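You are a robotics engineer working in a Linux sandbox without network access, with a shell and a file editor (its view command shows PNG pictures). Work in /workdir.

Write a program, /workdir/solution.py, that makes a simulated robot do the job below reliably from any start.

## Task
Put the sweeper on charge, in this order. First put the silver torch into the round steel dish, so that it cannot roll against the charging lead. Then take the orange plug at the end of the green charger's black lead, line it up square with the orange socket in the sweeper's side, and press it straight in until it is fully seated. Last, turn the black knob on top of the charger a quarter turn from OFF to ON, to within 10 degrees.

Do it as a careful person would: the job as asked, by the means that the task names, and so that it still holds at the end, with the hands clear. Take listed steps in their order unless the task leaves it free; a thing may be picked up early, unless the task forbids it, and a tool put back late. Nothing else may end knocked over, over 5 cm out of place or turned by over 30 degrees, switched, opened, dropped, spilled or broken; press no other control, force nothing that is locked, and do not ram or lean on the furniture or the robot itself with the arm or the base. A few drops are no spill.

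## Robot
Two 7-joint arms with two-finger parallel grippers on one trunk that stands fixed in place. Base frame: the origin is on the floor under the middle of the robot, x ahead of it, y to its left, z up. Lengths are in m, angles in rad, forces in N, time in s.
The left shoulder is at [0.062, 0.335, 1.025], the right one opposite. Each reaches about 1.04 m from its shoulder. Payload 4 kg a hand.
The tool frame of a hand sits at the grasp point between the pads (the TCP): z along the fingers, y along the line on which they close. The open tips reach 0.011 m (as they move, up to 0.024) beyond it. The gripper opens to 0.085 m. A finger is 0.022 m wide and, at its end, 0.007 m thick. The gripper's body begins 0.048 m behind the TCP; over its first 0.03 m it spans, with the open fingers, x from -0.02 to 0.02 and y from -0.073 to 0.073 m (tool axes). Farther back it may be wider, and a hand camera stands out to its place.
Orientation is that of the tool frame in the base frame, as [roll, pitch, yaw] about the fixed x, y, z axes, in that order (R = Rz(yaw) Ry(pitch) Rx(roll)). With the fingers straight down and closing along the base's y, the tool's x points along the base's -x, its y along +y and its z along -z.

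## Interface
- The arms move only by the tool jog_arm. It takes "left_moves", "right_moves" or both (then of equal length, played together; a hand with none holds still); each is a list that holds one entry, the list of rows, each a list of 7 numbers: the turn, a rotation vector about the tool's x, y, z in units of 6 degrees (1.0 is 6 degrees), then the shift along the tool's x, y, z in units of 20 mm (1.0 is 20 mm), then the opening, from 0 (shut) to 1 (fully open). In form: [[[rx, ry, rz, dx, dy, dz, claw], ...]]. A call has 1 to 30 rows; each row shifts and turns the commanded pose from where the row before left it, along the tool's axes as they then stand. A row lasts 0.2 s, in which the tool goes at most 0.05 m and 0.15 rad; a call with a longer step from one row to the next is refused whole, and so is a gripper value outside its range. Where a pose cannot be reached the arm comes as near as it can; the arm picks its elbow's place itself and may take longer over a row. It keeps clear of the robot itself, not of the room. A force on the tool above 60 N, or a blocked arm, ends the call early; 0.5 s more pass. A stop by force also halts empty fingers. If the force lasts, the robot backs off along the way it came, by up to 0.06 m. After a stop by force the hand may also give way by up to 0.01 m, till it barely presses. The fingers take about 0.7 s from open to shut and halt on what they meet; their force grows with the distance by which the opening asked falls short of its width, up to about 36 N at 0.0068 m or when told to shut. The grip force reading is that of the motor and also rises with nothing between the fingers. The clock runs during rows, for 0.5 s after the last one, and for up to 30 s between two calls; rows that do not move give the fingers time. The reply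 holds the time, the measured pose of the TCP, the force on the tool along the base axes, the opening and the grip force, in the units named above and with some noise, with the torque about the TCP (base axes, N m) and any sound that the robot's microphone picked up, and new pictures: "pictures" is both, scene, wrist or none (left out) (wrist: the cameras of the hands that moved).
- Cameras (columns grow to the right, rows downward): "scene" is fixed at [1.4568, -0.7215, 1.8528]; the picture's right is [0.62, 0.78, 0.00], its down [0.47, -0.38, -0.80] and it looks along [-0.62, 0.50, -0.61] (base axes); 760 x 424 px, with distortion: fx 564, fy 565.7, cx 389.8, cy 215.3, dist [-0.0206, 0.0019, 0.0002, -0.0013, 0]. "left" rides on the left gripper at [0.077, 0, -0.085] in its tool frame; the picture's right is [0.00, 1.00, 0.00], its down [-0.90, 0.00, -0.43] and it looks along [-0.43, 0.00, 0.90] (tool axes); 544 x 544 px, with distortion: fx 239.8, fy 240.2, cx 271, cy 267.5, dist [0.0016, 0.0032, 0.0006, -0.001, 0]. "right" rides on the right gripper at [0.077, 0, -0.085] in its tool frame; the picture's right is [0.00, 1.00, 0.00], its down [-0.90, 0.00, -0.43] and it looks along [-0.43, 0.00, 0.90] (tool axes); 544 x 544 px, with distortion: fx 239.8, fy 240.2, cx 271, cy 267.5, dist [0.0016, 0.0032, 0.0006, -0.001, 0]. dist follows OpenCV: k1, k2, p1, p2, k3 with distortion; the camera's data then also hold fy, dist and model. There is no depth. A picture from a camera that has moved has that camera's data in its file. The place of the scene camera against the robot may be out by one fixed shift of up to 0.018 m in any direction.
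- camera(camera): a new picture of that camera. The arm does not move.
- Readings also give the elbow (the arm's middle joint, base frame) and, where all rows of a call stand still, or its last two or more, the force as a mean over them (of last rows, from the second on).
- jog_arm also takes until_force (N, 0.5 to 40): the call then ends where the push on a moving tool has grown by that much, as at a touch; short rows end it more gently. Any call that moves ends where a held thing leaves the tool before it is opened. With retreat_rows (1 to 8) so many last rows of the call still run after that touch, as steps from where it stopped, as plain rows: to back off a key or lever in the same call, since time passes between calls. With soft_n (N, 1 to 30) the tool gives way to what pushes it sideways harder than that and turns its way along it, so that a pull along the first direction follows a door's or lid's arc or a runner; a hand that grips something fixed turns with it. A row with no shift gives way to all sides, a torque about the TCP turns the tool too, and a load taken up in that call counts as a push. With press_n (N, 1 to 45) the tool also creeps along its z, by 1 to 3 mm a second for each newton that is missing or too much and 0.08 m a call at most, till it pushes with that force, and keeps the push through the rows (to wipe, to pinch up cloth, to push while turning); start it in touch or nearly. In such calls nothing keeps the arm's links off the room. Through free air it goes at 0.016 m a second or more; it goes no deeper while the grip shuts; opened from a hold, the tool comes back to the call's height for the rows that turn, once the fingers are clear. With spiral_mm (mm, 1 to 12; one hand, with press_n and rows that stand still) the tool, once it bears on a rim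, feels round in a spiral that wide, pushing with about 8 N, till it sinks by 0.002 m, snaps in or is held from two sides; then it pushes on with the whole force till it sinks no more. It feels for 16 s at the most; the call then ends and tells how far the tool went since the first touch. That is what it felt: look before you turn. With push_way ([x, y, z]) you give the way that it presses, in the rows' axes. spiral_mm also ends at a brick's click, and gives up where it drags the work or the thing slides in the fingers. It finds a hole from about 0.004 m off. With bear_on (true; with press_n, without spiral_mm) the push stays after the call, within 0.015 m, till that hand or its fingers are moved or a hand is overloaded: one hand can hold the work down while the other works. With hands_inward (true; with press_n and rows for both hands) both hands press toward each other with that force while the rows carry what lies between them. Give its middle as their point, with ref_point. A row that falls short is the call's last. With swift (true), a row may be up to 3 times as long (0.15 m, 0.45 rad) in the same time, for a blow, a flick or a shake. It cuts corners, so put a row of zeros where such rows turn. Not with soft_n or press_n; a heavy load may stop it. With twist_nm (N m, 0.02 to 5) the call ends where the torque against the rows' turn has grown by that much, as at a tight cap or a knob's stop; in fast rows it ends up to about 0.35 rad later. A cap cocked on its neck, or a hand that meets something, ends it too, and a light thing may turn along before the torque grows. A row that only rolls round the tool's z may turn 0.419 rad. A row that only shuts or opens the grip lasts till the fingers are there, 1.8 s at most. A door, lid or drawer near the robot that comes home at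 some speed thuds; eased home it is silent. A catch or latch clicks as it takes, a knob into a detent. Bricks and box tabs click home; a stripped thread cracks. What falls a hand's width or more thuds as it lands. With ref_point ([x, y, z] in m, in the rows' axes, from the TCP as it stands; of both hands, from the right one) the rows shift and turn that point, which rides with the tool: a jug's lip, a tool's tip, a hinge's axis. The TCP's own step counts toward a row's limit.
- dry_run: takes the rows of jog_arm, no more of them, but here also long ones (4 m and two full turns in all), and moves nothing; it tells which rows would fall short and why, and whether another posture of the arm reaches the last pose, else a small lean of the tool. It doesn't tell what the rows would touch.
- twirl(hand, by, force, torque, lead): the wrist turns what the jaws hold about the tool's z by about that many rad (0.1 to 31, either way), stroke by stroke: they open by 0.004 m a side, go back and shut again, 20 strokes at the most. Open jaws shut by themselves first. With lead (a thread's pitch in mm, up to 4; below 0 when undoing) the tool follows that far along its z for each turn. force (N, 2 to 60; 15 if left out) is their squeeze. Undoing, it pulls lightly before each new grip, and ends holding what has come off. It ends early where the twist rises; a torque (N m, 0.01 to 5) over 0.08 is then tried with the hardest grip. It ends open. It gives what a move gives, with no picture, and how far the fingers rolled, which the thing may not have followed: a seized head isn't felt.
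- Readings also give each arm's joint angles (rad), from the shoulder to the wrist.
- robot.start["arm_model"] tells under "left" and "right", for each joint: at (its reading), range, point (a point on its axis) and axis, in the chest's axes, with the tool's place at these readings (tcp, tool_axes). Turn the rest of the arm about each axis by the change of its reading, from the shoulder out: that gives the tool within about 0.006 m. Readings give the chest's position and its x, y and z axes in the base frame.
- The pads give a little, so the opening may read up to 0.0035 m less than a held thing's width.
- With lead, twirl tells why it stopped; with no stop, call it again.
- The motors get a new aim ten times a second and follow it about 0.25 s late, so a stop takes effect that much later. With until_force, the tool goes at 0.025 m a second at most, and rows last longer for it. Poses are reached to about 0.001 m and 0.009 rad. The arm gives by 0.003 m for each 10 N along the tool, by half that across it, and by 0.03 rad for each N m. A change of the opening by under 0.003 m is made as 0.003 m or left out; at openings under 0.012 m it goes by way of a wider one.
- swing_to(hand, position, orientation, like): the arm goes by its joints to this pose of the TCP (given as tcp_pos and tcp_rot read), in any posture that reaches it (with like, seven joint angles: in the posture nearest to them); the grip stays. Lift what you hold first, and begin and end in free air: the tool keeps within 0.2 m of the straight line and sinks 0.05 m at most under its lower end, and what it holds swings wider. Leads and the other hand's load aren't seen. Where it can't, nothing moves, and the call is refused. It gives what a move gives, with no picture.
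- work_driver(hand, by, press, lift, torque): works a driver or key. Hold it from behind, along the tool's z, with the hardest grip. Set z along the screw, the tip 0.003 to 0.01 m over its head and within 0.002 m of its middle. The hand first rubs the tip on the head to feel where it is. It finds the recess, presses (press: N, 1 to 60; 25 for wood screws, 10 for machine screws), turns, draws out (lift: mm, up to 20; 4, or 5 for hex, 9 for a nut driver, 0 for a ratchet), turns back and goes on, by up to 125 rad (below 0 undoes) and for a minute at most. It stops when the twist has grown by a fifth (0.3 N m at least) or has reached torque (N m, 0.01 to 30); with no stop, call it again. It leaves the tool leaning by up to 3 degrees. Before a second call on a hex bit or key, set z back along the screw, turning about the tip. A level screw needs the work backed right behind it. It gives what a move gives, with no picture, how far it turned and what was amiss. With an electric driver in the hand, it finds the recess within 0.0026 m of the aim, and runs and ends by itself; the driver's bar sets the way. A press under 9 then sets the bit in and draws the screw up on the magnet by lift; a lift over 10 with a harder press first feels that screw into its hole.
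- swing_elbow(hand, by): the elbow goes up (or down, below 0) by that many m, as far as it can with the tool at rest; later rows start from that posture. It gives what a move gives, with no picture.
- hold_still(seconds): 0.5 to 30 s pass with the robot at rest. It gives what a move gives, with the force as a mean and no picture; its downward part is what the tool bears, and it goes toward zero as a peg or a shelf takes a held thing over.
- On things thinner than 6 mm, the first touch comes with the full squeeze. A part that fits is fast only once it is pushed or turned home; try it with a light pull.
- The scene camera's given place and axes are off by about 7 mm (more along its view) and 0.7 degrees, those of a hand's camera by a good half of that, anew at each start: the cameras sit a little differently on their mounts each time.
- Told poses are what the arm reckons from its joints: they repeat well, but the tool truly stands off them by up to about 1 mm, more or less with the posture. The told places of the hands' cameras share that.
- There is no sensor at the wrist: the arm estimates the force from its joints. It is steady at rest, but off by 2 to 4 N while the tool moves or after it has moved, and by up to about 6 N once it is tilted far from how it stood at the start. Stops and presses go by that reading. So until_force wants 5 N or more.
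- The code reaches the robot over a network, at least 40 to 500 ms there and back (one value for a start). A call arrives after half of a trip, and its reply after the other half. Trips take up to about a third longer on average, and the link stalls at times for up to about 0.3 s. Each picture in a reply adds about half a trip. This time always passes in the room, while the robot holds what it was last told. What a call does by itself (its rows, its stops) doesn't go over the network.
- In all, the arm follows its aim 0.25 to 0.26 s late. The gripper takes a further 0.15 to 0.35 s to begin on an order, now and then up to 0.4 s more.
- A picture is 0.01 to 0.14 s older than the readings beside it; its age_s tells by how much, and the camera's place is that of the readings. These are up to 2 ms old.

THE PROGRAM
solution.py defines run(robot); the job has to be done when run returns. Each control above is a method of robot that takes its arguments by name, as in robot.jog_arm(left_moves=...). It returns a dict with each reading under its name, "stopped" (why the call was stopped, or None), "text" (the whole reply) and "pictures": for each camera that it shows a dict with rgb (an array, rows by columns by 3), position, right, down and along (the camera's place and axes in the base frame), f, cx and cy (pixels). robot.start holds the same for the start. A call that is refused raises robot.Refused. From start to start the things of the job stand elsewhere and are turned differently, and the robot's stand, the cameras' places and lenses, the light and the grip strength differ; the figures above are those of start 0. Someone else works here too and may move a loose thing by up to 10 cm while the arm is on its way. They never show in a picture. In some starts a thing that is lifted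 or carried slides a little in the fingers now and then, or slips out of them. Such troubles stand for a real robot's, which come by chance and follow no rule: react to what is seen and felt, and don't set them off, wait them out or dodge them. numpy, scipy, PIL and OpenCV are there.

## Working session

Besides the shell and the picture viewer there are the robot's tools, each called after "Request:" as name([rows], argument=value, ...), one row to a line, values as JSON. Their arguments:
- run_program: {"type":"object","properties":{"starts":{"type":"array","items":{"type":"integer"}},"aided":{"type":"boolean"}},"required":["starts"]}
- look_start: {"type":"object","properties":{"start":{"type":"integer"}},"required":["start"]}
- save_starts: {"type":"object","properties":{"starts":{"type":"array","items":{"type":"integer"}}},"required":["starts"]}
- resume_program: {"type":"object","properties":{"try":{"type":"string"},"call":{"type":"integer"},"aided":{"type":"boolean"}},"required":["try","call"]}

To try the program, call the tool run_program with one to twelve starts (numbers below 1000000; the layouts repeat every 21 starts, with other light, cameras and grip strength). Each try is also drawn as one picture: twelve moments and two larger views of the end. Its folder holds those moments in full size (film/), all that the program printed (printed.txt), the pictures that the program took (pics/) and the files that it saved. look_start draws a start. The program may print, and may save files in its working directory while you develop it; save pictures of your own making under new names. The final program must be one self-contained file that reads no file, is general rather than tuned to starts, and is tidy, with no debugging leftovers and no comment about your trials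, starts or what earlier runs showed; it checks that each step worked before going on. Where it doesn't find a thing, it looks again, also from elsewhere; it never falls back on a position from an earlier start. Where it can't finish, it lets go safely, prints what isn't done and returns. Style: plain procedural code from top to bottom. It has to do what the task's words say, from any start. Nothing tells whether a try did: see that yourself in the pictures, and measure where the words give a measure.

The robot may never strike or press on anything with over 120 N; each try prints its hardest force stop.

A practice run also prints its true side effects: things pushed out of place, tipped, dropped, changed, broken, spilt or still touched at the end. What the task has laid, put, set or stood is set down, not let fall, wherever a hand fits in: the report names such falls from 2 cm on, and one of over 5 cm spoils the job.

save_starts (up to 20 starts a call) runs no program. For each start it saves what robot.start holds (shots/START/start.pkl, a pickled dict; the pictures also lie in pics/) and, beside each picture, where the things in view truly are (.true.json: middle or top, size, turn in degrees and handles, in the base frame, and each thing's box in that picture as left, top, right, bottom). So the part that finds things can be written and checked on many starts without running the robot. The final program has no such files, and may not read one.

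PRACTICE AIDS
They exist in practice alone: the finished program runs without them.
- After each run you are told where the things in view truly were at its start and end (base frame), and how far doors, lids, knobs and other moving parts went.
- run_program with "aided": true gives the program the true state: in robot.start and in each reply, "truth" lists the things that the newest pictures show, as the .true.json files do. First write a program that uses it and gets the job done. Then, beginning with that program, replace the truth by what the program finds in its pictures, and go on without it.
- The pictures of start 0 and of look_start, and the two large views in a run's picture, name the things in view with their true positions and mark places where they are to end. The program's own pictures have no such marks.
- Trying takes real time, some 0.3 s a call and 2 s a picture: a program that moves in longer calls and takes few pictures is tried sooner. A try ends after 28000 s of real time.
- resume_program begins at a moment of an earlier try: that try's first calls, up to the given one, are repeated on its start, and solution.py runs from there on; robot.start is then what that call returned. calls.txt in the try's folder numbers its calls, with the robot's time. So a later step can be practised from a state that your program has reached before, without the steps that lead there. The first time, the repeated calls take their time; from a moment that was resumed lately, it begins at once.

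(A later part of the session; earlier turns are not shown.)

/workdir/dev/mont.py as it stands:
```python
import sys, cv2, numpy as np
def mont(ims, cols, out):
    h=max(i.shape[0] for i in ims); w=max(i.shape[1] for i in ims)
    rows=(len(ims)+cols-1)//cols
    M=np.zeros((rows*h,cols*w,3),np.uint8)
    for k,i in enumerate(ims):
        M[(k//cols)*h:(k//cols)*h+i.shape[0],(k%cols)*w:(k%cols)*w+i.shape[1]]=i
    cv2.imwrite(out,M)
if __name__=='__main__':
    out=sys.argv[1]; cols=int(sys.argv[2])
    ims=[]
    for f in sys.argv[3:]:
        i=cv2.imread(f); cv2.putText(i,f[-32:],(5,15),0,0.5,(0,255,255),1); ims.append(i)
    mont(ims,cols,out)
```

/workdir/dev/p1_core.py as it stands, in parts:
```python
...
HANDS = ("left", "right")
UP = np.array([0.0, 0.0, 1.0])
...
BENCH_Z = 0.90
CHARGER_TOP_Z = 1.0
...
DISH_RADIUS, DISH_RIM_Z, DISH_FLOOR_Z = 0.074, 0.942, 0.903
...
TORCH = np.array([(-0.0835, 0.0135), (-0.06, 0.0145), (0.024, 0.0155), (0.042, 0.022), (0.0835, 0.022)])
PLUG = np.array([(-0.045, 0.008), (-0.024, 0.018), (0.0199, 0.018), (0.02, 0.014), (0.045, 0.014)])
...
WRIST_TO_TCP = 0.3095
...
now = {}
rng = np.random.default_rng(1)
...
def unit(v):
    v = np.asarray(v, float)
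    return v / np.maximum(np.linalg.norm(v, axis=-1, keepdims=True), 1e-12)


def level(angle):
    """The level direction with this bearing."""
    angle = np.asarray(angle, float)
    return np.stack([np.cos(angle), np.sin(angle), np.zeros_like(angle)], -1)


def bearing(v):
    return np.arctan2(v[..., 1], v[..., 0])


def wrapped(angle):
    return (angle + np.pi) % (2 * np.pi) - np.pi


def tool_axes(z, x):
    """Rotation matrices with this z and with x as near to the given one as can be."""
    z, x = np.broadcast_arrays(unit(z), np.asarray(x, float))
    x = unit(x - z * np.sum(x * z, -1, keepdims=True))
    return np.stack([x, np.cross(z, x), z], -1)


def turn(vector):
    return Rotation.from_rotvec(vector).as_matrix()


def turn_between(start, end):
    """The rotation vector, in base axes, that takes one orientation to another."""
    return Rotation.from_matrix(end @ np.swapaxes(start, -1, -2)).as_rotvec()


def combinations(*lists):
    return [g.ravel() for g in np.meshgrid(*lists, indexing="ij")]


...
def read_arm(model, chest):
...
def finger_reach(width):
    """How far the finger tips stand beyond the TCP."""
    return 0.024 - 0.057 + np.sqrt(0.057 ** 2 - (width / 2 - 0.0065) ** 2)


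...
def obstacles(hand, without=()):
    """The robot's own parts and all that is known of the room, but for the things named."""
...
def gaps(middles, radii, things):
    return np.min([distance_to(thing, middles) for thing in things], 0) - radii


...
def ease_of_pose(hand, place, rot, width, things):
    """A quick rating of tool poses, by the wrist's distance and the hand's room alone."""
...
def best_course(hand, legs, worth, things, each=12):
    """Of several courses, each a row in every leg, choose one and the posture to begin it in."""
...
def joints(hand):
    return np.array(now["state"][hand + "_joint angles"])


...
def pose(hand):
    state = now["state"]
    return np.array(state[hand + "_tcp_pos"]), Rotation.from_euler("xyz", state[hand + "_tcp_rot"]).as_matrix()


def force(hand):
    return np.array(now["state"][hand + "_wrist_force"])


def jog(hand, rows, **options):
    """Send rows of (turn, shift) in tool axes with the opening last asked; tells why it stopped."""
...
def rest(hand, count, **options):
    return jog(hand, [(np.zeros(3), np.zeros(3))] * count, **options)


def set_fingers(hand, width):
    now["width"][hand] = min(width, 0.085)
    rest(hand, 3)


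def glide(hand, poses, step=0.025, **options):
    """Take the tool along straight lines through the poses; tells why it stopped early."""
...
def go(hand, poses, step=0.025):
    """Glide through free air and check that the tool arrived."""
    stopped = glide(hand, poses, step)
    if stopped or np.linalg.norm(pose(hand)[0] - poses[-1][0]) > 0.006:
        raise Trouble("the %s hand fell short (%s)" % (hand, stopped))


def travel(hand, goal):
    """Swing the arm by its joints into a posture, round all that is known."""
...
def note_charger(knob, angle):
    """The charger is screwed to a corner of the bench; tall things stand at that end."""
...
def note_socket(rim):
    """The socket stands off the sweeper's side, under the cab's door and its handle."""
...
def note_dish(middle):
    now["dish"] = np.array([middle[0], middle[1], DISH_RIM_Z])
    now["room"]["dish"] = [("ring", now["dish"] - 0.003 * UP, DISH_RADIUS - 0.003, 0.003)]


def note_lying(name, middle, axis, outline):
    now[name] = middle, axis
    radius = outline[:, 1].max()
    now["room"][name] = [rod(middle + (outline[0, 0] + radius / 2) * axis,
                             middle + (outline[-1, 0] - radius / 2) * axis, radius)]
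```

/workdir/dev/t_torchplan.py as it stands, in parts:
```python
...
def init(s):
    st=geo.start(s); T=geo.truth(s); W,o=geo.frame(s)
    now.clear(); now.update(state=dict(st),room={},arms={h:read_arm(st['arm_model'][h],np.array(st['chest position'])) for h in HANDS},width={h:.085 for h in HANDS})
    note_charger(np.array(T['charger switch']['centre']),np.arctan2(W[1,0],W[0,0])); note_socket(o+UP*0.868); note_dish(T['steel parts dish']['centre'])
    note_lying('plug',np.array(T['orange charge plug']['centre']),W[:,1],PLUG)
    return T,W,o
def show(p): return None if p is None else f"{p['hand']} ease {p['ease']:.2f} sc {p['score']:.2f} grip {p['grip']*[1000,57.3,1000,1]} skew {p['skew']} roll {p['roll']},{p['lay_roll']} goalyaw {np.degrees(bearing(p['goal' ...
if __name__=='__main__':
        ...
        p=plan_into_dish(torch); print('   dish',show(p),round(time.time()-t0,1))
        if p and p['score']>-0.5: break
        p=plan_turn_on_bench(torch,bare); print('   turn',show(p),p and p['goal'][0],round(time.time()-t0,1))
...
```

```bash
cd /workdir/dev; cat > p3_torchplan.py <<'E'
# ---------------------------------------------------------------- planning for the torch

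def grip_pose(middle, axis, spot, lean, bite, flip, roll):
    """The tool's pose on a rod: `spot` along its axis, leaning toward its front, rolled round it.

    The pads reach `bite` past the axis; `flip` tells toward which end the camera stands.
    """
    spot, lean, bite, flip, roll = (np.asarray(x, float)[..., None] for x in (spot, lean, bite, flip, roll))
    side = unit(np.cross(UP, axis))
    above = np.cos(roll) * np.cross(axis, side) + np.sin(roll) * side
    height = 0.0232 * np.cos(lean) + 0.011 * np.abs(np.sin(lean)) - bite
    rot = tool_axes(np.sin(lean) * axis - np.cos(lean) * above, flip * (np.cos(lean) * axis + np.sin(lean) * above))
    return middle + spot * axis + height * above, rot


def drawn_in(hand, place, rot):
    """The pose, shifted on the level toward the shoulder where the arm would be too straight."""
    out = place - WRIST_TO_TCP * rot[..., 2] - now["arms"][hand]["point"][1]
    room = np.sqrt(np.maximum(0.718 ** 2 - out[..., 2:] ** 2, 0.01))
    return place - unit(out * [1, 1, 0]) * np.maximum(np.linalg.norm(out[..., :2], axis=-1, keepdims=True) - room, 0), rot


def torch_on_bench(x, y, angle):
    """Middle and axis (toward the head) of a torch that lies on the bench."""
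    x, y, angle = np.broadcast_arrays(x, y, angle)
    return np.stack([x, y, np.full(x.shape, BENCH_Z + 0.019)], -1), unit(level(angle) + 0.06 * UP)


def torch_in_dish(angle):
    """The torch is longer than the dish: its head lies on the floor, its tail on the rim."""
    slope, ahead = 0.25, level(angle)
    axis = np.cos(slope) * ahead - np.sin(slope) * UP
    edge = now["dish"] + 0.049 * ahead + (DISH_FLOOR_Z - DISH_RIM_Z) * UP
    return edge + TORCH[-1, 1] * (np.sin(slope) * ahead + np.cos(slope) * UP) - TORCH[-1, 0] * axis, axis


def torch_aloft(middle, axis, lean, clear):
    """The torch above a goal, all of it over the height `clear`, sloping as suits the hand's reach."""
    axis = np.where(np.asarray(lean)[..., None] > 0, level(bearing(axis)), axis)
    height = clear + TORCH[-1, 1] + TORCH[-1, 0] * np.maximum(-axis[..., 2:], 0)
    return middle * [1, 1, 0] + height * UP, axis


def torch_grips():
    """Ways to hold the torch (spot, lean, bite, flip) in which neither end meets the palm, and their worth."""
    leans = np.radians([-48, -40, -30, -15, 0, 15, 30, 40, 48, 53, 58])
    grips = np.column_stack(combinations([-0.05, -0.03, -0.012, 0.006], leans, [0.0105, 0.0065], [-1, 1]))
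    spot, lean, bite, flip = grips.T
    fits = ((np.abs(lean) < 0.85) | (spot < -0.04)) & (flip * lean > -0.3)
    worth = -6 * np.abs(spot - 0.01) - 0.25 * np.abs(lean) - 80 * (0.0105 - bite)
    return grips[fits], worth[fits]


def rate_grips(hand, middles, axes, grips, rolls, things, clear=None):
    """For each pose of the torch and each grip: the best rating over the rolls, and that roll."""
    i, j, roll = combinations(np.arange(len(middles)), np.arange(len(grips)), rolls)
    ease = ease_of_pose(hand, *grip_pose(middles[i], axes[i], *grips[j].T, roll), 0.046, things)
    if clear:
        above = grip_pose(*torch_aloft(middles[i], axes[i], grips[j, 1], clear), *grips[j].T, roll)
        ease = np.minimum(ease, ease_of_pose(hand, *above, 0.03, things))
    rating = np.where(ease > 0, ease - 0.5 * np.abs(roll), -9).reshape(len(middles), len(grips), len(rolls))
    return rating.max(2), np.array(rolls)[rating.argmax(2)]


def pick_legs(hand, place, rot, width):
    """From the look at a thing down to the grip."""
    return [(*drawn_in(hand, place - 0.09 * rot[..., 2] + 0.035 * UP, rot), width),
            (*drawn_in(hand, place - 0.03 * rot[..., 2] + 0.015 * UP, rot), width), (place, rot, width)]


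def lay_legs(hand, grip, goal, roll, into_dish):
    """With the torch in hand: over to the goal, down, and away with open fingers."""
    end, rot = grip_pose(*goal, *grip, roll)
    if into_dish:
        over = grip_pose(*torch_aloft(*goal, grip[1], DISH_RIM_Z + 0.012), *grip, roll)
    else:
        over = drawn_in(hand, end + 0.02 * UP, rot)
    return [(*over, 0.03), (end + 0.006 * UP, rot, 0.03), (end, rot, 0.044),
            (*drawn_in(hand, end - 0.07 * rot[..., 2] + 0.02 * UP, rot), 0.044)]


def rate_laying(hand, goals, grips, things, into_dish):
    if into_dish:
        return rate_grips(hand, *goals, grips, [0, -0.3, 0.3, -0.55, 0.55, -0.8, 0.8], things, DISH_RIM_Z + 0.012)
    return rate_grips(hand, *goals, grips, [0, -0.15, 0.15, -0.3, 0.3], things)


def plan_carry(hand, torch, goals, goal_worth, into_dish):
    """The best way for one hand to take the torch and lay it in one of the goal poses.

    A torch that lies a little askew between the fingers is turned square as they shut.
    """
    things = obstacles(hand, without=("torch",))
    grips, worth = torch_grips()
    skews = np.array([0, -0.15, 0.15, -0.3, 0.3])
    axes = turn(skews[:, None] * UP) @ torch[1]
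    take, take_roll = np.empty((2, len(skews), len(grips)))
    for spot in np.unique(grips[:, 0]):
        at = grips[:, 0] == spot
        middles = torch[0] + spot * (torch[1] - axes)
        take[:, at], take_roll[:, at] = rate_laying(hand, (middles, axes), grips[at], things, False)
    take -= 2 * np.abs(skews)[:, None]
    usable = np.flatnonzero(take.max(0) > -5)
    if not len(usable):
        return None
    skew, grips, worth = take.argmax(0)[usable], grips[usable], worth[usable]
    take, take_roll = take[skew, usable], take_roll[skew, usable]
    lay, lay_roll = rate_laying(hand, goals, grips, things, into_dish)
    extra = worth + (goal_worth - 0.1 * np.abs(wrapped(bearing(goals[1]) - bearing(torch[1]))))[:, None]
    rating = np.minimum(take, lay) + 0.3 * (take + lay) + extra
    i, j = np.unravel_index(np.argsort(-(rating + rng.uniform(0, 0.2, rating.shape)), None)[:40], rating.shape)
    i, j = i[np.minimum(take[j], lay[i, j]) > -5], j[np.minimum(take[j], lay[i, j]) > -5]
    if not len(i):
        return None
    axis = axes[skew[j]]
    place, rot = grip_pose(torch[0] + grips[j, :1] * (torch[1] - axis), axis, *grips[j].T, take_roll[j])
    lift = 0.056 if into_dish else 0.02
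    legs = pick_legs(hand, place, rot, 0.046) + [(*drawn_in(hand, place + lift * UP, rot), 0.03)]
    legs += lay_legs(hand, grips[j].T, (goals[0][i], goals[1][i]), lay_roll[i, j], into_dish)
    extra = extra[i, j] - 0.5 * (np.abs(take_roll[j]) + np.abs(lay_roll[i, j])) - 2 * np.abs(skews[skew[j]])
    plan = best_course(hand, legs, extra, things)
    if plan:
        i, j = i[plan["index"]], j[plan["index"]]
        plan.update(grip=grips[j], skew=skews[skew[j]], roll=take_roll[j], lay_roll=lay_roll[i, j],
                    goal=(goals[0][i], goals[1][i]), into_dish=into_dish, lift=lift)
    return plan


def best_of(plans):
    return max((plan for plan in plans if plan), key=lambda plan: plan["score"], default=None)


def dish_goals():
    return torch_in_dish(np.radians(np.arange(0, 360, 10)))


def plan_into_dish(torch):
    return best_of(plan_carry(hand, torch, dish_goals(), 0, True) for hand in HANDS)


def plan_turn_on_bench(torch, is_bare):
    """Lay the torch down on bare bench so that a hand can then bring it into the dish."""
    shifts = np.arange(-0.12, 0.121, 0.03)
    dx, dy, angle = combinations(shifts, shifts, np.radians(np.arange(0, 360, 15)))
    middles, axes = torch_on_bench(torch[0][0] + dx, torch[0][1] + dy, angle)
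    spots = np.linspace(-0.07, 0.07, 6)[:, None]
    free = is_bare(middles[:, None] + spots * axes[:, None]).all(1)
    for share in (1, 0.66, 0.33):
        axis = level(bearing(torch[1]) + share * wrapped(angle - bearing(torch[1])))
        line = (torch[0] + share * (middles - torch[0]))[:, None] + spots * axis[:, None]
        free &= np.linalg.norm((line - now["dish"])[..., :2], axis=-1).min(1) > DISH_RADIUS + 0.02 + 0.025 * share
        free &= gaps(line + 0.03 * UP, 0.025, now["room"]["bench"][1:] + now["room"]["charger"]).min(1) > 0.02 * share
    middles, axes = middles[free], axes[free]
    if not len(middles):
        return None
    grips, worth = torch_grips()
    goal_worth = np.full(len(middles), -9.0)
    for hand in HANDS:
        things, shoulder = obstacles(hand, without=("torch",)), now["arms"][hand]["point"][1]
        lay = rate_laying(hand, dish_goals(), grips, things, True)[0].max(0)
        good = lay > -5
        if good.any():
            take = rate_grips(hand, middles, axes, grips[good], [0], things)[0]
            ready = (np.minimum(take, lay[good]) + worth[good]).max(1)
            askew = np.abs(wrapped(bearing(axes) - bearing(middles - shoulder)))
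            goal_worth = np.maximum(goal_worth, np.where(ready > -1, 2 * ready, -2 - askew))
    goal_worth -= 2 * np.linalg.norm(middles - torch[0], axis=1)
    return best_of(plan_carry(hand, torch, (middles, axes), goal_worth, False) for hand in HANDS)


E
sed -i "s/ q {p\['q'\]}//; s/if p and p\['score'\]>-0.5: break/if p and (p['score']>-0.6 or k): break/" t_torchplan.py; python3 t_torchplan.py $(seq 0 20) | grep -v None | cut -c1-125
```

```text
0 yaw -56.0
   dish left ease 0.33 sc -0.41 grip [-50.   58.   10.5   1. ] skew 0.0 roll 0.0,0.0 goalyaw -10 2.3
1 yaw -62.0
   dish left ease 0.61 sc -0.13 grip [-50.   53.   10.5   1. ] skew 0.0 roll 0.0,0.0 goalyaw -20 2.4
2 yaw 26.0
   dish left ease 0.71 sc 0.45 grip [ 6.  30.  10.5  1. ] skew 0.0 roll 0.0,0.0 goalyaw 40 3.4
3 yaw -5.0
   dish right ease 0.60 sc -0.20 grip [-30.   48.   10.5   1. ] skew 0.0 roll 0.15,-0.3 goalyaw 0 2.8
4 yaw 122.0
   turn right ease 0.15 sc -1.36 grip [  6.  -15.   10.5  -1. ] skew 0.0 roll 0.3,-0.15 goalyaw -60 [ 0.74 -0.13  0.92] 2.7
   dish right ease 0.34 sc -0.55 grip [-50.   58.   10.5   1. ] skew 0.0 roll 0.0,0.0 goalyaw 0 3.6
5 yaw 45.0
   turn right ease 0.59 sc 0.54 grip [ 6.  30.  10.5  1. ] skew 0.0 roll 0.0,0.0 goalyaw -15 [ 0.81 -0.14  0.92] 2.8
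   dish left ease 0.62 sc -0.09 grip [-50.   53.   10.5   1. ] skew 0.0 roll 0.0,0.0 goalyaw -10 5.5
6 yaw 172.0
   dish left ease 0.73 sc 0.36 grip [  6.  -30.   10.5  -1. ] skew 0.0 roll 0.0,0.0 goalyaw -140 2.2
7 yaw 73.0
   turn right ease 0.58 sc -0.77 grip [ 6.  30.  10.5  1. ] skew 0.0 roll 0.15,0.0 goalyaw 0 [ 0.83 -0.13  0.92] 4.5
   dish right ease 0.34 sc -0.39 grip [-50.   58.   10.5   1. ] skew 0.0 roll 0.0,0.0 goalyaw 10 5.0
8 yaw 136.0
   dish left ease 0.05 sc -0.78 grip [  6.  -48.    6.5  -1. ] skew 0.0 roll 0.3,0.0 goalyaw 160 0.2
   turn left ease 0.65 sc 0.17 grip [  6.  -48.    6.5  -1. ] skew 0.0 roll 0.3,0.0 goalyaw 150 [ 0.84 -0.08  0.92] 2.9
   dish left ease 0.43 sc 0.10 grip [  6.  -40.   10.5  -1. ] skew 0.0 roll 0.0,0.0 goalyaw 170 4.8
9 yaw 45.0
   turn right ease 0.59 sc 0.54 grip [ 6.  30.  10.5  1. ] skew 0.0 roll 0.0,0.0 goalyaw -15 [ 0.84 -0.11  0.92] 2.4
   dish left ease 0.61 sc -0.09 grip [-50.   48.   10.5   1. ] skew 0.0 roll 0.0,0.0 goalyaw 0 4.4
10 yaw -176.0
   dish left ease 0.76 sc 0.44 grip [  6.  -15.   10.5  -1. ] skew 0.0 roll 0.0,0.0 goalyaw -120 2.1
11 yaw 21.0
   dish right ease 0.44 sc -1.45 grip [-30.   48.    6.5   1. ] skew -0.3 roll 0.3,-0.55 goalyaw 0 2.0
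   turn right ease 0.71 sc -0.04 grip [ 6.  30.  10.5  1. ] skew 0.0 roll 0.0,0.0 goalyaw -15 [ 0.84 -0.15  0.92] 6.5
   dish right ease 0.73 sc 0.02 grip [-50.   53.   10.5   1. ] skew 0.0 roll 0.0,0.0 goalyaw 10 9.2
12 yaw 162.0
   dish right ease 0.43 sc 0.13 grip [  6.  -40.   10.5  -1. ] skew 0.0 roll 0.0,0.0 goalyaw -170 1.7
13 yaw -36.0
   dish left ease 0.66 sc -0.08 grip [-50.   53.   10.5   1. ] skew 0.0 roll 0.0,0.0 goalyaw -10 2.4
14 yaw 138.0
   dish right ease 0.59 sc -0.60 grip [  6.  -40.    6.5  -1. ] skew 0.15 roll 0.3,0.0 goalyaw -170 1.7
   turn right ease 0.61 sc 0.16 grip [  6.  -48.    6.5  -1. ] skew 0.0 roll 0.3,0.0 goalyaw 180 [ 0.9  -0.14  0.92] 3.9
   dish right ease 0.43 sc 0.08 grip [  6.  -40.   10.5  -1. ] skew 0.0 roll 0.0,0.0 goalyaw -170 5.2
15 yaw 49.0
   dish right ease 0.44 sc -0.89 grip [-30.   48.    6.5   1. ] skew 0.0 roll -0.3,0.55 goalyaw 50 0.7
   turn right ease 0.73 sc 0.48 grip [ 6.  30.  10.5  1. ] skew 0.0 roll 0.15,0.0 goalyaw -15 [ 0.87 -0.17  0.92] 4.9
   dish right ease 0.76 sc 0.10 grip [-50.   48.   10.5   1. ] skew 0.0 roll 0.0,0.0 goalyaw 10 8.0
16 yaw 144.0
   dish left ease 0.43 sc 0.03 grip [  6.  -40.   10.5  -1. ] skew 0.0 roll 0.15,0.0 goalyaw 160 3.1
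17 yaw -37.0
   dish left ease 0.65 sc -0.09 grip [-50.   53.   10.5   1. ] skew 0.0 roll 0.0,0.0 goalyaw 0 3.0
18 yaw 90.0
   dish left ease 0.77 sc 0.25 grip [-12.   30.   10.5   1. ] skew 0.0 roll 0.0,0.0 goalyaw 30 1.5
19 yaw -71.0
   turn right ease 0.82 sc -1.20 grip [ 6.  48.   6.5  1. ] skew 0.3 roll -0.3,0.0 goalyaw -30 [ 0.89 -0.17  0.92] 3.6
   dish right ease 0.34 sc -0.40 grip [-50.   58.   10.5   1. ] skew 0.0 roll 0.0,0.0 goalyaw 10 4.3
20 yaw -7.0
   dish left ease 0.29 sc -0.44 grip [-50.   58.   10.5   1. ] skew 0.0 roll 0.0,0.0 goalyaw -10 2.4
```

```bash
cd /workdir/dev; cat > p4_plan.py <<'E'
# ---------------------------------------------------------------- planning for the plug and the knob

def plug_in_tool(lean):
    """Where the plug's middle and axis lie in the tool frame when it is held with this lean."""
    place, rot = grip_pose(np.zeros(3), level(0.0), -0.015, lean, 0.0135, 1, 0)
    return np.einsum("...ji,...j->...i", rot, -place), rot[..., 0, :]


def over_socket(held, heading, gap):
    """The tool's pose that holds the plug nose down, `gap` over the socket, the fingers along `heading`."""
    middle, axis = held
    rot = tool_axes(-UP, level(heading)) @ np.swapaxes(tool_axes(axis, UP), -1, -2)
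    return now["socket"] + (gap + PLUG[-1, 0]) * UP - np.einsum("...ij,...j->...i", rot, middle), rot


def plug_carry_legs(place, rot, held, heading, way):
    """From the grip up, half a turn round (the short or the long way), and over the socket."""
    hover, goal = over_socket(held, heading, 0.04)
    twist = turn_between(rot, goal)
    twist = np.where(np.asarray(way)[..., None] > 0, twist, twist - 2 * np.pi * unit(twist))
    lifted = place + 0.05 * UP
    edge = lifted + 0.45 * (hover - lifted) * [1, 1, 0] - 0.03 * level(now["angle"] + np.pi / 2) + 0.01 * UP
    return [(lifted, rot, 0.036), ((lifted + edge) / 2, turn(twist / 2) @ rot, 0.036), (edge, goal, 0.036), (hover, goal, 0.036)]


def plan_plug():
    """Take the plug with the hand leaning toward its nose, so that it can stay clear of the sweeper's side."""
    lean, off_square, way = combinations(np.radians([42, 48]), np.radians([-45, -30, -15, 0, 15, 30, 45, 55]), [1, -1])
    heading = now["angle"] + np.pi / 2 + off_square
    place, rot = grip_pose(*now["plug"], -0.015, lean, 0.0135, 1, 0 * lean)
    held = plug_in_tool(lean)
    carry = plug_carry_legs(place, rot, held, heading, way)
    seat, goal = over_socket(held, heading, -0.025)
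    tail = -np.einsum("nij,nj->ni", carry[1][1], held[1])
    lead_side = np.cross(level(heading), now["knob"] - now["socket"])[:, 2] / 0.6
    worth = 0.3 * np.cross(carry[1][1][:, :, 2], tail)[:, 2] * np.clip(3 * lead_side, -1, 1) - 0.2 * np.abs(off_square)
    plans = []
    for hand in HANDS:
        legs = pick_legs(hand, place, rot, 0.06) + carry + [(seat, goal, 0.052), (seat - 0.09 * goal[:, :, 2], goal, 0.052)]
        plans.append(best_course(hand, legs, worth, obstacles(hand, without=("plug", "socket")), 16))
    plan = best_of(plans)
    if plan:
        plan.update(lean=lean[plan["index"]], heading=heading[plan["index"]], way=way[plan["index"]])
    return plan


def knob_pose(pointer, height):
    """Fingers down across the knob's ridge, their tips at this height over the charger's top."""
    rot = tool_axes(-UP, level(pointer))
    place = now["knob"] * [1, 1, 0] + (CHARGER_TOP_Z + height + finger_reach(0.009)) * UP
    return np.broadcast_to(place, rot.shape[:-1]), rot


def plan_knob(pointer, goal):
    """Turn the knob's pointer from one bearing to another."""
    flip = np.array([0, np.pi])
    legs = [(*knob_pose(pointer + flip, 0.06), 0.085), (*knob_pose(pointer + flip, 0.009), 0.03),
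            (*knob_pose(goal + flip, 0.009), 0.03), (*knob_pose(goal + flip, 0.06), 0.085)]
    plan = best_of(best_course(hand, legs, np.zeros(2), obstacles(hand, without=("knob",)), 30) for hand in HANDS)
    if plan:
        plan["flip"] = flip[plan["index"]]
    return plan


E
cat > aid1.py <<'E'
np.set_printoptions(precision=4,suppress=True,linewidth=170)
TR={}
def pic(c):
    r=now['robot'].camera(camera=c)
    for t in r['truth']: TR[t['name']]=t
    return r
def say(h,tag):
    st=now['state']; print(tag,'t',st['time'],'p',pose(h)[0],'F',force(h),'M',st[h+'_moment'],'w',st[h+'_width'],st[h+'_grip_force'],st['stopped'],[l for l in st['text'].split('\n') if 'sound' in l or 'hear' in l])
def home(h):
    if np.abs(joints(h)-now['home'][h]).max()>0.1: travel(h,now['home'][h])
def run(robot):
    st=robot.start
    now.clear(); now.update(robot=robot,state=st,room={},arms={h:read_arm(st['arm_model'][h],np.array(st['chest position'])) for h in HANDS},width={h:.085 for h in HANDS})
    now['home']={h:joints(h) for h in HANDS}
    for t in st['truth']: TR[t['name']]=t
    ang=np.radians(TR['orange charge socket']['yaw']); W=turn(UP*ang); o=np.array(TR['orange charge socket']['centre'])-0.013*W[:,1]; o[2]=0
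    note_charger(np.array(TR['charger switch']['handles'][0]),ang); note_socket(o+UP*0.868); note_dish(TR['steel parts dish']['centre'])
    note_lying('plug',np.array(TR['orange charge plug']['centre']),W[:,1],PLUG)
    def bare(P):
        L=(P-o)@W; return ~((L[...,0]<0.5)&(L[...,1]<-0.25))&(L[...,0]>0.42)
    def tt(): t=TR['torch']; return torch_on_bench(*t['centre'][:2],np.radians(t['yaw']))
    for k in range(4):
        torch=tt(); note_lying('torch',*torch,TORCH)
        p=plan_into_dish(torch)
        if not(p and (p['score']>-0.6 or k)): p=plan_turn_on_bench(torch,bare)
        h=p['hand']; print(h,p['into_dish'],p['grip'],p['roll'],p['skew'],p['lay_roll'],p['ease'],p['goal'])
        home(HANDS[h=='left']); set_fingers(h,0.085)
        travel(h,p['q']); pic(h); say(h,'look'); print(TR['torch'])
        if np.linalg.norm(tt()[0]-torch[0])>0.004: print('MOVED'); continue
        set_fingers(h,0.046 if abs(p['roll'])>0.1 else 0.06); go(h,p['poses'][1:2]); pic(h); print(TR['torch']); glide(h,p['poses'][2:3],0.01); say(h,'down')
        set_fingers(h,0); rest(h,4); say(h,'shut')
        go(h,p['poses'][3:4],0.015); rest(h,3); say(h,'lift'); pic(h); print(TR['torch'])
        go(h,p['poses'][4:5],0.02); say(h,'over'); pic(h); print(TR['torch'])
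        glide(h,p['poses'][5:7],0.01); rest(h,3); say(h,'laid'); pic(h); print(TR['torch'])
        set_fingers(h,0.044); go(h,p['poses'][7:],0.015); set_fingers(h,0.085); pic(h); pic('scene'); print(TR['torch'],TR['steel parts dish'])
        if p['into_dish']: break
    now['room'].pop('torch')
    if h=='right': home(h)
    for k in range(3):
        p=plan_plug(); h=p['hand']; print(h,p['lean'],p['heading']-ang,p['way'],p['ease'],p['q'])
        travel(h,p['q']); pic(h); print(TR['orange charge plug'])
        if np.linalg.norm(now['plug'][0]-TR['orange charge plug']['centre'])<0.004: break
        t=TR['orange charge plug']; note_lying('plug',np.array(t['centre']),level(np.radians(t['yaw']+90)),PLUG)
    set_fingers(h,0.06); go(h,p['poses'][1:2]); glide(h,p['poses'][2:3],0.01); say(h,'down'); set_fingers(h,0); rest(h,4); say(h,'shut')
    go(h,p['poses'][3:4],0.015); pic(h); go(h,p['poses'][4:6]); pic(h); go(h,p['poses'][6:7]); rest(h,3); say(h,'hover'); pic(h); pic('scene'); t=TR['orange charge plug']; print(t,now['socket'])
    held=plug_in_tool(p['lean']); off=(now['socket']-t['centre'])*[1,1,0]
    a,R=over_socket(held,p['heading'],0.005); go(h,[(a+off,R)]); rest(h,3); say(h,'near'); pic(h); print(TR['orange charge plug'])
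    for k in range(12):
        a,R=pose(h); jog(h,[(np.zeros(3),R.T@-UP*0.003)]+[(np.zeros(3),np.zeros(3))]*2); say(h,'push')
        if force(h)[2]>38 or now['state']['stopped']: break
    pic(h); print(TR['orange charge plug'])
    a,R=pose(h); jog(h,[(np.zeros(3),R.T@UP*0.004)]+[(np.zeros(3),np.zeros(3))]*2); say(h,'ease')
    set_fingers(h,0.052); a,R=pose(h); go(h,[(a-0.09*R[:,2],R)],0.015); pic(h); pic('scene'); print(TR['orange charge plug'])
    now['room'].pop('plug'); home(h)
    p=plan_knob(ang+np.pi,ang+np.pi/2); h=p['hand']; print(h,p['flip'],p['ease'],p['q'])
    set_fingers(h,0.085); travel(h,p['q']); pic(h); set_fingers(h,0.03); glide(h,p['poses'][1:2],0.01); say(h,'down'); set_fingers(h,0); rest(h,3); say(h,'shut')
    for k in range(6):
        jog(h,[(UP*np.radians(7.5),np.zeros(3))]*2+[(np.zeros(3),np.zeros(3))]*2); say(h,'turn')
    pic(h); print(TR['charger switch'])
    jog(h,[(UP*np.radians(4),np.zeros(3))]+[(np.zeros(3),np.zeros(3))]*2); say(h,'turn')
    set_fingers(h,0.03); a,R=pose(h); go(h,[(a+0.05*UP,R)]); set_fingers(h,0.085); pic(h); print(TR['charger switch']); pic('scene')
E
cat p1_core.py p3_torchplan.py p4_plan.py aid1.py > ../solution.py
python3 - <<'E'
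exec(open('t_torchplan.py').read().split("if __name__")[0]); exec(open('p4_plan.py').read())
for s in (0,1,2,6,8,10,13,16,18):
    T,W,o=init(s); t0=time.time(); p=plan_plug(); a=now['angle']; k=plan_knob(a+np.pi,a+np.pi/2)
    print(s,p and (p['hand'],round(p['ease'],2),round(np.degrees(p['lean'])),round(np.degrees(p['heading']-a)),p['way'],p['q']),k and (k['hand'],round(k['ease'],2)),round(time.time()-t0,1))
E
```

```text
0 ('left', np.float64(0.69), 42, 75, np.int64(1), array([ 0.8 ,  0.93,  0.07,  0.69, -2.47, -1.51,  1.56])) ('right', np.float64(0.63)) 3.8
1 ('left', np.float64(0.65), 42, 105, np.int64(-1), array([ 0.62,  0.66, -0.12,  1.23, -2.3 , -1.31,  1.39])) ('right', np.float64(0.65)) 3.6
2 ('left', np.float64(0.55), 42, 145, np.int64(1), array([ 0.19,  0.11,  0.04,  2.08,  0.78,  1.21, -2.1 ])) ('right', np.float64(0.77)) 1.8
6 ('left', np.float64(0.67), 42, 135, np.int64(1), array([-0.04,  0.21, -0.04,  1.95,  0.84,  1.15, -1.99])) ('left', np.float64(0.71)) 2.1
8 ('left', np.float64(0.67), 42, 90, np.int64(1), array([ 0.7 ,  0.78,  0.02,  0.99, -2.41, -1.35,  1.51])) ('right', np.float64(0.64)) 3.9
10 ('left', np.float64(0.55), 42, 145, np.int64(1), array([ 0.16,  0.25, -0.13,  1.91,  0.75,  1.33, -2.18])) ('right', np.float64(0.78)) 2.5
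13 ('left', np.float64(0.65), 42, 90, np.int64(1), array([ 0.78,  0.95, -0.24,  0.68, -2.22, -1.64,  1.44])) ('right', np.float64(0.62)) 3.4
16 ('right', np.float64(0.66), 42, 135, np.int64(1), array([ 0.58,  0.49, -0.04,  1.53, -0.25,  0.41,  0.37])) ('right', np.float64(0.65)) 2.1
18 ('left', np.float64(0.68), 42, 135, np.int64(1), array([ 0.19,  0.32,  0.1 ,  1.79,  0.75,  1.22, -2.  ])) ('left', np.float64(0.74)) 2.2
```

Request:
run_program(starts=[0], aided=true)

```text
start 0: the program ran to its end; ended at 129 s after 86 calls; force stops 0; side effects: charge plug was dropped, not set down; picture: runs/006_start0/film.png
truly, at the start (base frame, m): torch middle [0.902, -0.158, 0.922], turned -56.0 degrees; steel parts dish middle [0.969, 0.003, 0.921], turned -49.0 degrees; orange charge plug middle [0.725, 0.074, 0.918], turned -45.0 degrees; orange charge socket middle [0.603, 0.37, 0.859], turned -45.0 degrees; charger switch middle [0.466, -0.247, 1.01], turned to 0.0 degrees (shut 0.0, open 90.0); sweeper key middle [0.629, 0.474, 1.165], turned -45.0 degrees; blue horn button middle [0.666, 0.444, 1.155], slid to -0.0 (shut 0.0, open 0.004)
truly, at the end (base frame, m): torch middle [0.906, -0.224, 0.922], turned -65.0 degrees; steel parts dish middle [0.969, 0.003, 0.921], turned -49.0 degrees; orange charge socket middle [0.603, 0.37, 0.859], turned -45.0 degrees; charger switch middle [0.467, -0.247, 1.01], turned to 90.0 degrees (shut 0.0, open 90.0); measuring jug middle [0.629, -0.375, 0.972], turned 55.0 degrees; charger cord middle [0.6, -0.049, 0.885]; sweeper key middle [0.629, 0.474, 1.165], turned -45.0 degrees; blue horn button middle [0.666, 0.444, 1.155], slid to -0.0 (shut 0.0, open 0.004)
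truly, parts that move: charger switch turns from 0 (shut) to 90 (open) degrees: 0 at the start, 0 to 90 on the way, 90 at the end; blue horn button slides from 0 (shut) to 4 (open) mm: -0 at the start, -0 to -0 on the way, -0 at the end; red parking brake lever turns from 0 (shut) to 100 (open) degrees: -0 at the start, -0 to -0 on the way, -0 at the end; left drive lever turns from 0 (shut) to 12 (open) degrees: 0.1 at the start, 0.1 to 0.1 on the way, 0.1 at the end; outlet flap turns from 0 (shut) to 85 (open) degrees: -0 at the start, -0 to -0 on the way, -0 at the end
-0.38, 0.26] w 0.0365 35.5 None []
push t 74.8 p [0.585  0.3516 0.9263] F [-13.1  -8.   28.5] M [0.74, -0.16, 0.16] w 0.0365 36.0 None []
push t 76.0 p [0.5839 0.3504 0.9222] F [-15.4  -9.5  25.4] M [0.69, -0.24, 0.33] w 0.0365 35.6 None []
push t 77.3 p [0.5827 0.3496 0.9188] F [-17.  -11.2  25.6] M [0.58, -0.18, 0.34] w 0.0365 35.7 None []
push t 78.5 p [0.5822 0.349  0.9159] F [-18.9 -11.7  24.5] M [0.5, -0.04, 0.28] w 0.0365 36.0 None []
push t 79.7 p [0.585  0.3518 0.9041] F [-5.9 -7.4  7.6] M [0.31, 0.13, 0.31] w 0.0365 35.8 None []
push t 80.9 p [0.5854 0.3521 0.9029] F [-6.1 -7.  10. ] M [0.28, 0.19, 0.28] w 0.0365 36.0 None []
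{'name': 'orange charge plug', 'centre': [0.589, 0.355, 0.898], 'size': [0.037, 0.037, 0.09], 'yaw': 126.0, 'tilt': 13, 'foot_top_z': [0.85, 0.947]}
ease t 82.3 p [0.5855 0.3522 0.9028] F [-4.  -6.7  4.2] M [0.32, 0.14, 0.37] w 0.0365 35.9 None []
{'name': 'orange charge plug', 'centre': [0.517, -0.092, 0.726], 'size': [0.037, 0.037, 0.09], 'yaw': -41.0, 'tilt': 36, 'foot_top_z': [0.677, 0.776]}
right 0.0 0.6314260112566178 [ 0.2028  0.248   0.0067  1.4474 -0.0017  1.4461  2.16  ]
down t 110.7 p [ 0.4668 -0.2472  1.0329] F [-0.4 -0.3  0. ] M [-0.05, -0.03, 0.24] w 0.0301 0.1 None []
shut t 113.6 p [ 0.4665 -0.2476  1.033 ] F [-1.6 -1.4  0.6] M [-0.19, 0.0, 0.22] w 0.0099 36.0 None []
turn t 115.0 p [ 0.4664 -0.2476  1.033 ] F [-2.6 -2.3  0.3] M [-0.04, 0.12, 0.18] w 0.0099 35.5 None []
turn t 116.4 p [ 0.4664 -0.2476  1.033 ] F [-1.3 -1.1 -0.1] M [-0.27, 0.15, 0.13] w 0.0099 36.0 None []
turn t 117.8 p [ 0.4663 -0.2476  1.033 ] F [-2.7 -3.3  0.8] M [0.12, -0.22, 0.13] w 0.0099 36.1 None []
turn t 119.2 p [ 0.4663 -0.2476  1.033 ] F [-1.9 -2.9  1.5] M [-0.1, 0.18, 0.11] w 0.0099 36.2 None []
turn t 120.6 p [ 0.4663 -0.2475  1.0328] F [-2.4 -1.8  1.2] M [0.11, -0.01, 0.08] w 0.0099 36.2 None []
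turn t 122.0 p [ 0.4663 -0.2474  1.0328] F [-2.  -1.7  1.6] M [-0.18, 0.36, 0.11] w 0.0099 35.8 None ['heard: click']
{'name': 'charger switch', 'centre': [0.467, -0.247, 1.01], 'handles': [[0.467, -0.247, 1.016]], 'moves': 'turns', 'axis': [0.0, 0.0, -1.0], 'pivot': [0.467, -0.247, 1.0], 'now': 89.9, 'shut_open': [0.0, 90.0]}
turn t 123.4 p [ 0.4664 -0.2473  1.0328] F [-0.8 -2.9  1.2] M [-0.28, 0.41, 1.08] w 0.0109 36.1 None []
{'name': 'charger switch', 'centre': [0.467, -0.247, 1.01], 'handles': [[0.467, -0.247, 1.016]], 'moves': 'turns', 'axis': [0.0, 0.0, -1.0], 'pivot': [0.467, -0.247, 1.0], 'now': 90.0, 'shut_open': [0.0, 90.0]}
```

```bash
cd /workdir; head -42 runs/006_start0/printed.txt | sed "s/'size': \[[^]]*\], //; s/'handles': .*//; s/'name': //" | cut -c1-200; ls runs/006_start0/pics/*.png | xargs -n1 basename | tr '\n' ' '
```

```text
left True [-0.05    1.0123  0.0105  1.    ] 0.0 0.0 0.0 0.33159727328066296 (array([0.9429, 0.0076, 0.945 ]), array([ 0.9542, -0.1682, -0.2474]))
look t 8.9 p [ 0.8294 -0.0505  1.0046] F [-1.2  3.2 -1.4] M [-0.47, -0.31, -0.14] w 0.0851 0.0 None []
{'torch', 'centre': [0.902, -0.158, 0.922], 'yaw': -56.0, 'tilt': 0, 'foot_top_z': [0.9, 0.944], 
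{'torch', 'centre': [0.893, -0.208, 0.922], 'yaw': -62.0, 'tilt': 0, 'foot_top_z': [0.9, 0.944], 
down t 14.0 p [ 0.8732 -0.1159  0.9273] F [-0.8  4.7  0.5] M [-0.61, -0.06, -0.11] w 0.0605 0.6 None []
shut t 17.2 p [ 0.8735 -0.1158  0.9268] F [-0.1  3.9 -0.9] M [-0.53, -0.13, -0.26] w 0.0 29.2 None []
lift t 19.8 p [ 0.8739 -0.1162  0.983 ] F [-2.7  1.1 -2.1] M [-0.41, -0.44, 0.09] w 0.0 28.7 None []
{'torch', 'centre': [0.906, -0.224, 0.922], 'yaw': -65.0, 'tilt': 0, 'foot_top_z': [0.9, 0.944], 
over t 22.4 p [0.8941 0.0168 0.9869] F [-1.6  1.  -2.3] M [-0.16, -0.54, 0.06] w 0.0 28.6 None []
{'torch', 'centre': [0.906, -0.224, 0.922], 'yaw': -65.0, 'tilt': 0, 'foot_top_z': [0.9, 0.944], 
laid t 25.6 p [0.8981 0.0154 0.9686] F [-0.5 -1.2 -0.9] M [0.02, -0.44, 0.16] w 0.0 29.1 None []
{'torch', 'centre': [0.906, -0.224, 0.922], 'yaw': -65.0, 'tilt': 0, 'foot_top_z': [0.9, 0.944], 
{'torch', 'centre': [0.906, -0.224, 0.922], 'yaw': -65.0, 'tilt': 0, 'foot_top_z': [0.9, 0.944], 
left 0.8377580409572782 1.5707963267948966 -1 0.6603401360230082 [ 0.7375  0.9569 -0.2503  0.7572 -2.1069 -1.5785  1.3943]
{'orange charge plug', 'centre': [0.725, 0.074, 0.918], 'yaw': -45.0, 'tilt': 90, 'foot_top_z': [0.899, 0.938]}
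down t 47.8 p [0.7142 0.0636 0.9289] F [-0.7 -2.4 -1.3] M [0.3, -0.44, 0.12] w 0.06 0.0 None []
shut t 50.8 p [0.7143 0.0639 0.9286] F [-0.5 -2.3 -1.4] M [0.25, -0.34, 0.2] w 0.0368 35.8 None []
hover t 63.6 p [0.5859 0.3526 0.9678] F [-1.2 -4.9 -0.2] M [0.48, -0.11, 0.21] w 0.0365 35.8 None []
{'orange charge plug', 'centre': [0.593, 0.36, 0.953], 'yaw': 129.0, 'tilt': 1, 'foot_top_z': [0.907, 0.998]} [0.5938 0.3608 0.868 ]
near t 66.2 p [0.5878 0.355  0.9328] F [-1.3 -5.5 -1.3] M [0.58, -0.26, 0.4] w 0.0365 35.5 None []
{'orange charge plug', 'centre': [0.595, 0.362, 0.918], 'yaw': 128.0, 'tilt': 1, 'foot_top_z': [0.872, 0.963]}
push t 67.6 p [0.5879 0.3547 0.93  ] F [-1.4 -5.5 -0.9] M [0.64, -0.32, 0.23] w 0.0365 35.9 None []
push t 68.8 p [0.5878 0.3545 0.9299] F [-3.3 -5.5  4.9] M [0.67, -0.34, 0.23] w 0.0365 35.8 None []
push t 70.0 p [0.5876 0.3543 0.9298] F [-4.5 -5.6 10.4] M [0.8, -0.36, 0.27] w 0.0365 35.7 None []
push t 71.2 p [0.5875 0.3543 0.9297] F [-7.2 -6.1 16.4] M [0.78, -0.35, 0.25] w 0.0365 36.1 None []
push t 72.4 p [0.5873 0.3541 0.9295] F [-8.5 -6.1 21.9] M [0.88, -0.35, 0.25] w 0.0365 35.8 None []
push t 73.6 p [0.587  0.3538 0.9293] F [-9.7 -6.3 25.4] M [0.92, -0.38, 0.26] w 0.0365 35.5 None []
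push t 74.8 p [0.585  0.3516 0.9263] F [-13.1  -8.   28.5] M [0.74, -0.16, 0.16] w 0.0365 36.0 None []
push t 76.0 p [0.5839 0.3504 0.9222] F [-15.4  -9.5  25.4] M [0.69, -0.24, 0.33] w 0.0365 35.6 None []
push t 77.3 p [0.5827 0.3496 0.9188] F [-17.  -11.2  25.6] M [0.58, -0.18, 0.34] w 0.0365 35.7 None []
push t 78.5 p [0.5822 0.349  0.9159] F [-18.9 -11.7  24.5] M [0.5, -0.04, 0.28] w 0.0365 36.0 None []
push t 79.7 p [0.585  0.3518 0.9041] F [-5.9 -7.4  7.6] M [0.31, 0.13, 0.31] w 0.0365 35.8 None []
push t 80.9 p [0.5854 0.3521 0.9029] F [-6.1 -7.  10. ] M [0.28, 0.19, 0.28] w 0.0365 36.0 None []
{'orange charge plug', 'centre': [0.589, 0.355, 0.898], 'yaw': 126.0, 'tilt': 13, 'foot_top_z': [0.85, 0.947]}
ease t 82.3 p [0.5855 0.3522 0.9028] F [-4.  -6.7  4.2] M [0.32, 0.14, 0.37] w 0.0365 35.9 None []
{'orange charge plug', 'centre': [0.517, -0.092, 0.726], 'yaw': -41.0, 'tilt': 36, 'foot_top_z': [0.677, 0.776]}
right 0.0 0.6314260112566178 [ 0.2028  0.248   0.0067  1.4474 -0.0017  1.4461  2.16  ]
down t 110.7 p [ 0.4668 -0.2472  1.0329] F [-0.4 -0.3  0. ] M [-0.05, -0.03, 0.24] w 0.0301 0.1 None []
shut t 113.6 p [ 0.4665 -0.2476  1.033 ] F [-1.6 -1.4  0.6] M [-0.19, 0.0, 0.22] w 0.0099 36.0 None []
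turn t 115.0 p [ 0.4664 -0.2476  1.033 ] F [-2.6 -2.3  0.3] M [-0.04, 0.12, 0.18] w 0.0099 35.5 None []
turn t 116.4 p [ 0.4664 -0.2476  1.033 ] F [-1.3 -1.1 -0.1] M [-0.27, 0.15, 0.13] w 0.0099 36.0 None []
turn t 117.8 p [ 0.4663 -0.2476  1.033 ] F [-2.7 -3.3  0.8] M [0.12, -0.22, 0.13] w 0.0099 36.1 None []
000_left.png 000_right.png 000_scene.png 005_left.png 009_left.png 016_left.png 018_left.png 022_left.png 027_left.png 028_scene.png 033_left.png 042_left.png 046_left.png 049_left.png 050_scene.png 053_left.png 068_left.png 073_left.png 074_scene.png 083_right.png 097_right.png 102_right.png 103_scene.png 
```

```bash
cd /workdir; d=runs/006_start0/pics; python3 dev/mont.py dev/m1.png 3 $d/{005,009,042,049,053,068}_left.png
```

```text
(no output)
```

View /workdir/dev/m1.png

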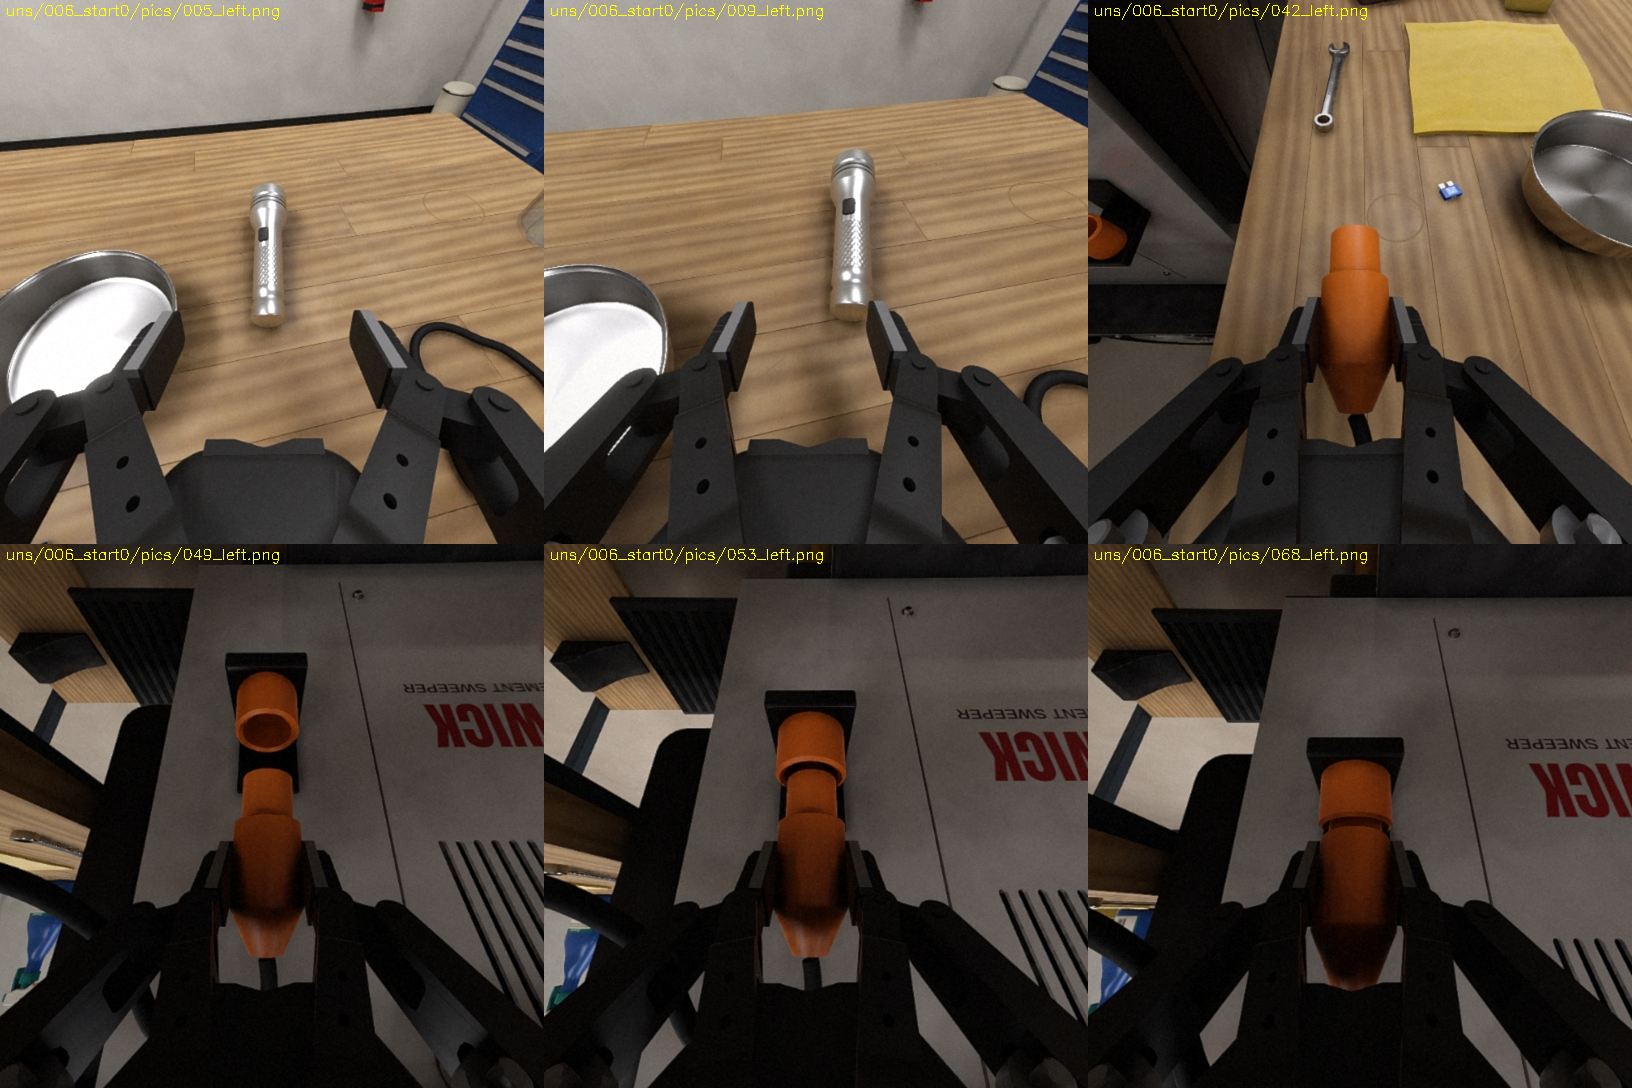

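```bash
cd /workdir/dev; sed -n '36,46p' ../runs/006_start0/calls.txt | tr '\n' ';'; python3 - <<'E'
s=open('aid1.py').read()
head=s[:s.index('def run(robot)')]
open('aidh.py','w').write(head)
open('aid2.py','w').write('''
def run(robot):
    st=robot.start; print(list(st.keys())[-8:])
    now.clear(); now.update(robot=robot,state=st,room={},width={'left':0,'right':.085})
    h='left'; ang=-np.pi/4; now['angle']=ang; now['socket']=np.array([0.594,0.3606,0.868])
    rest(h,2); say(h,'start')
    held=plug_in_tool(np.radians(48))
    a,R=over_socket(held,ang+np.pi/2,0.005)
    for k in range(4):
        glide(h,[(a,R)],0.01); print(pose(h)[0]-a,turn_between(R,pose(h)[1]))
    pic(h); print(TR['orange charge plug']); say(h,'near')
    for k in range(22):
        a,R=pose(h); jog(h,[(np.zeros(3),R.T@-UP*0.002)]+[(np.zeros(3),np.zeros(3))]*2); say(h,'push')
        if force(h)[2]>24 or now['state']['stopped']: break
    pic(h); print(TR['orange charge plug'])
''')
E
cat p1_core.py p3_torchplan.py p4_plan.py aidh.py aid2.py > ../solution.py
```

```text
36 60.0 s jog_arm;37 60.1 s camera;38 62.4 s jog_arm;39 63.6 s jog_arm;40 63.7 s camera;41 63.9 s camera;42 65.0 s jog_arm;43 66.2 s jog_arm;44 66.3 s camera;45 67.6 s jog_arm;46 68.8 s jog_arm;
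```

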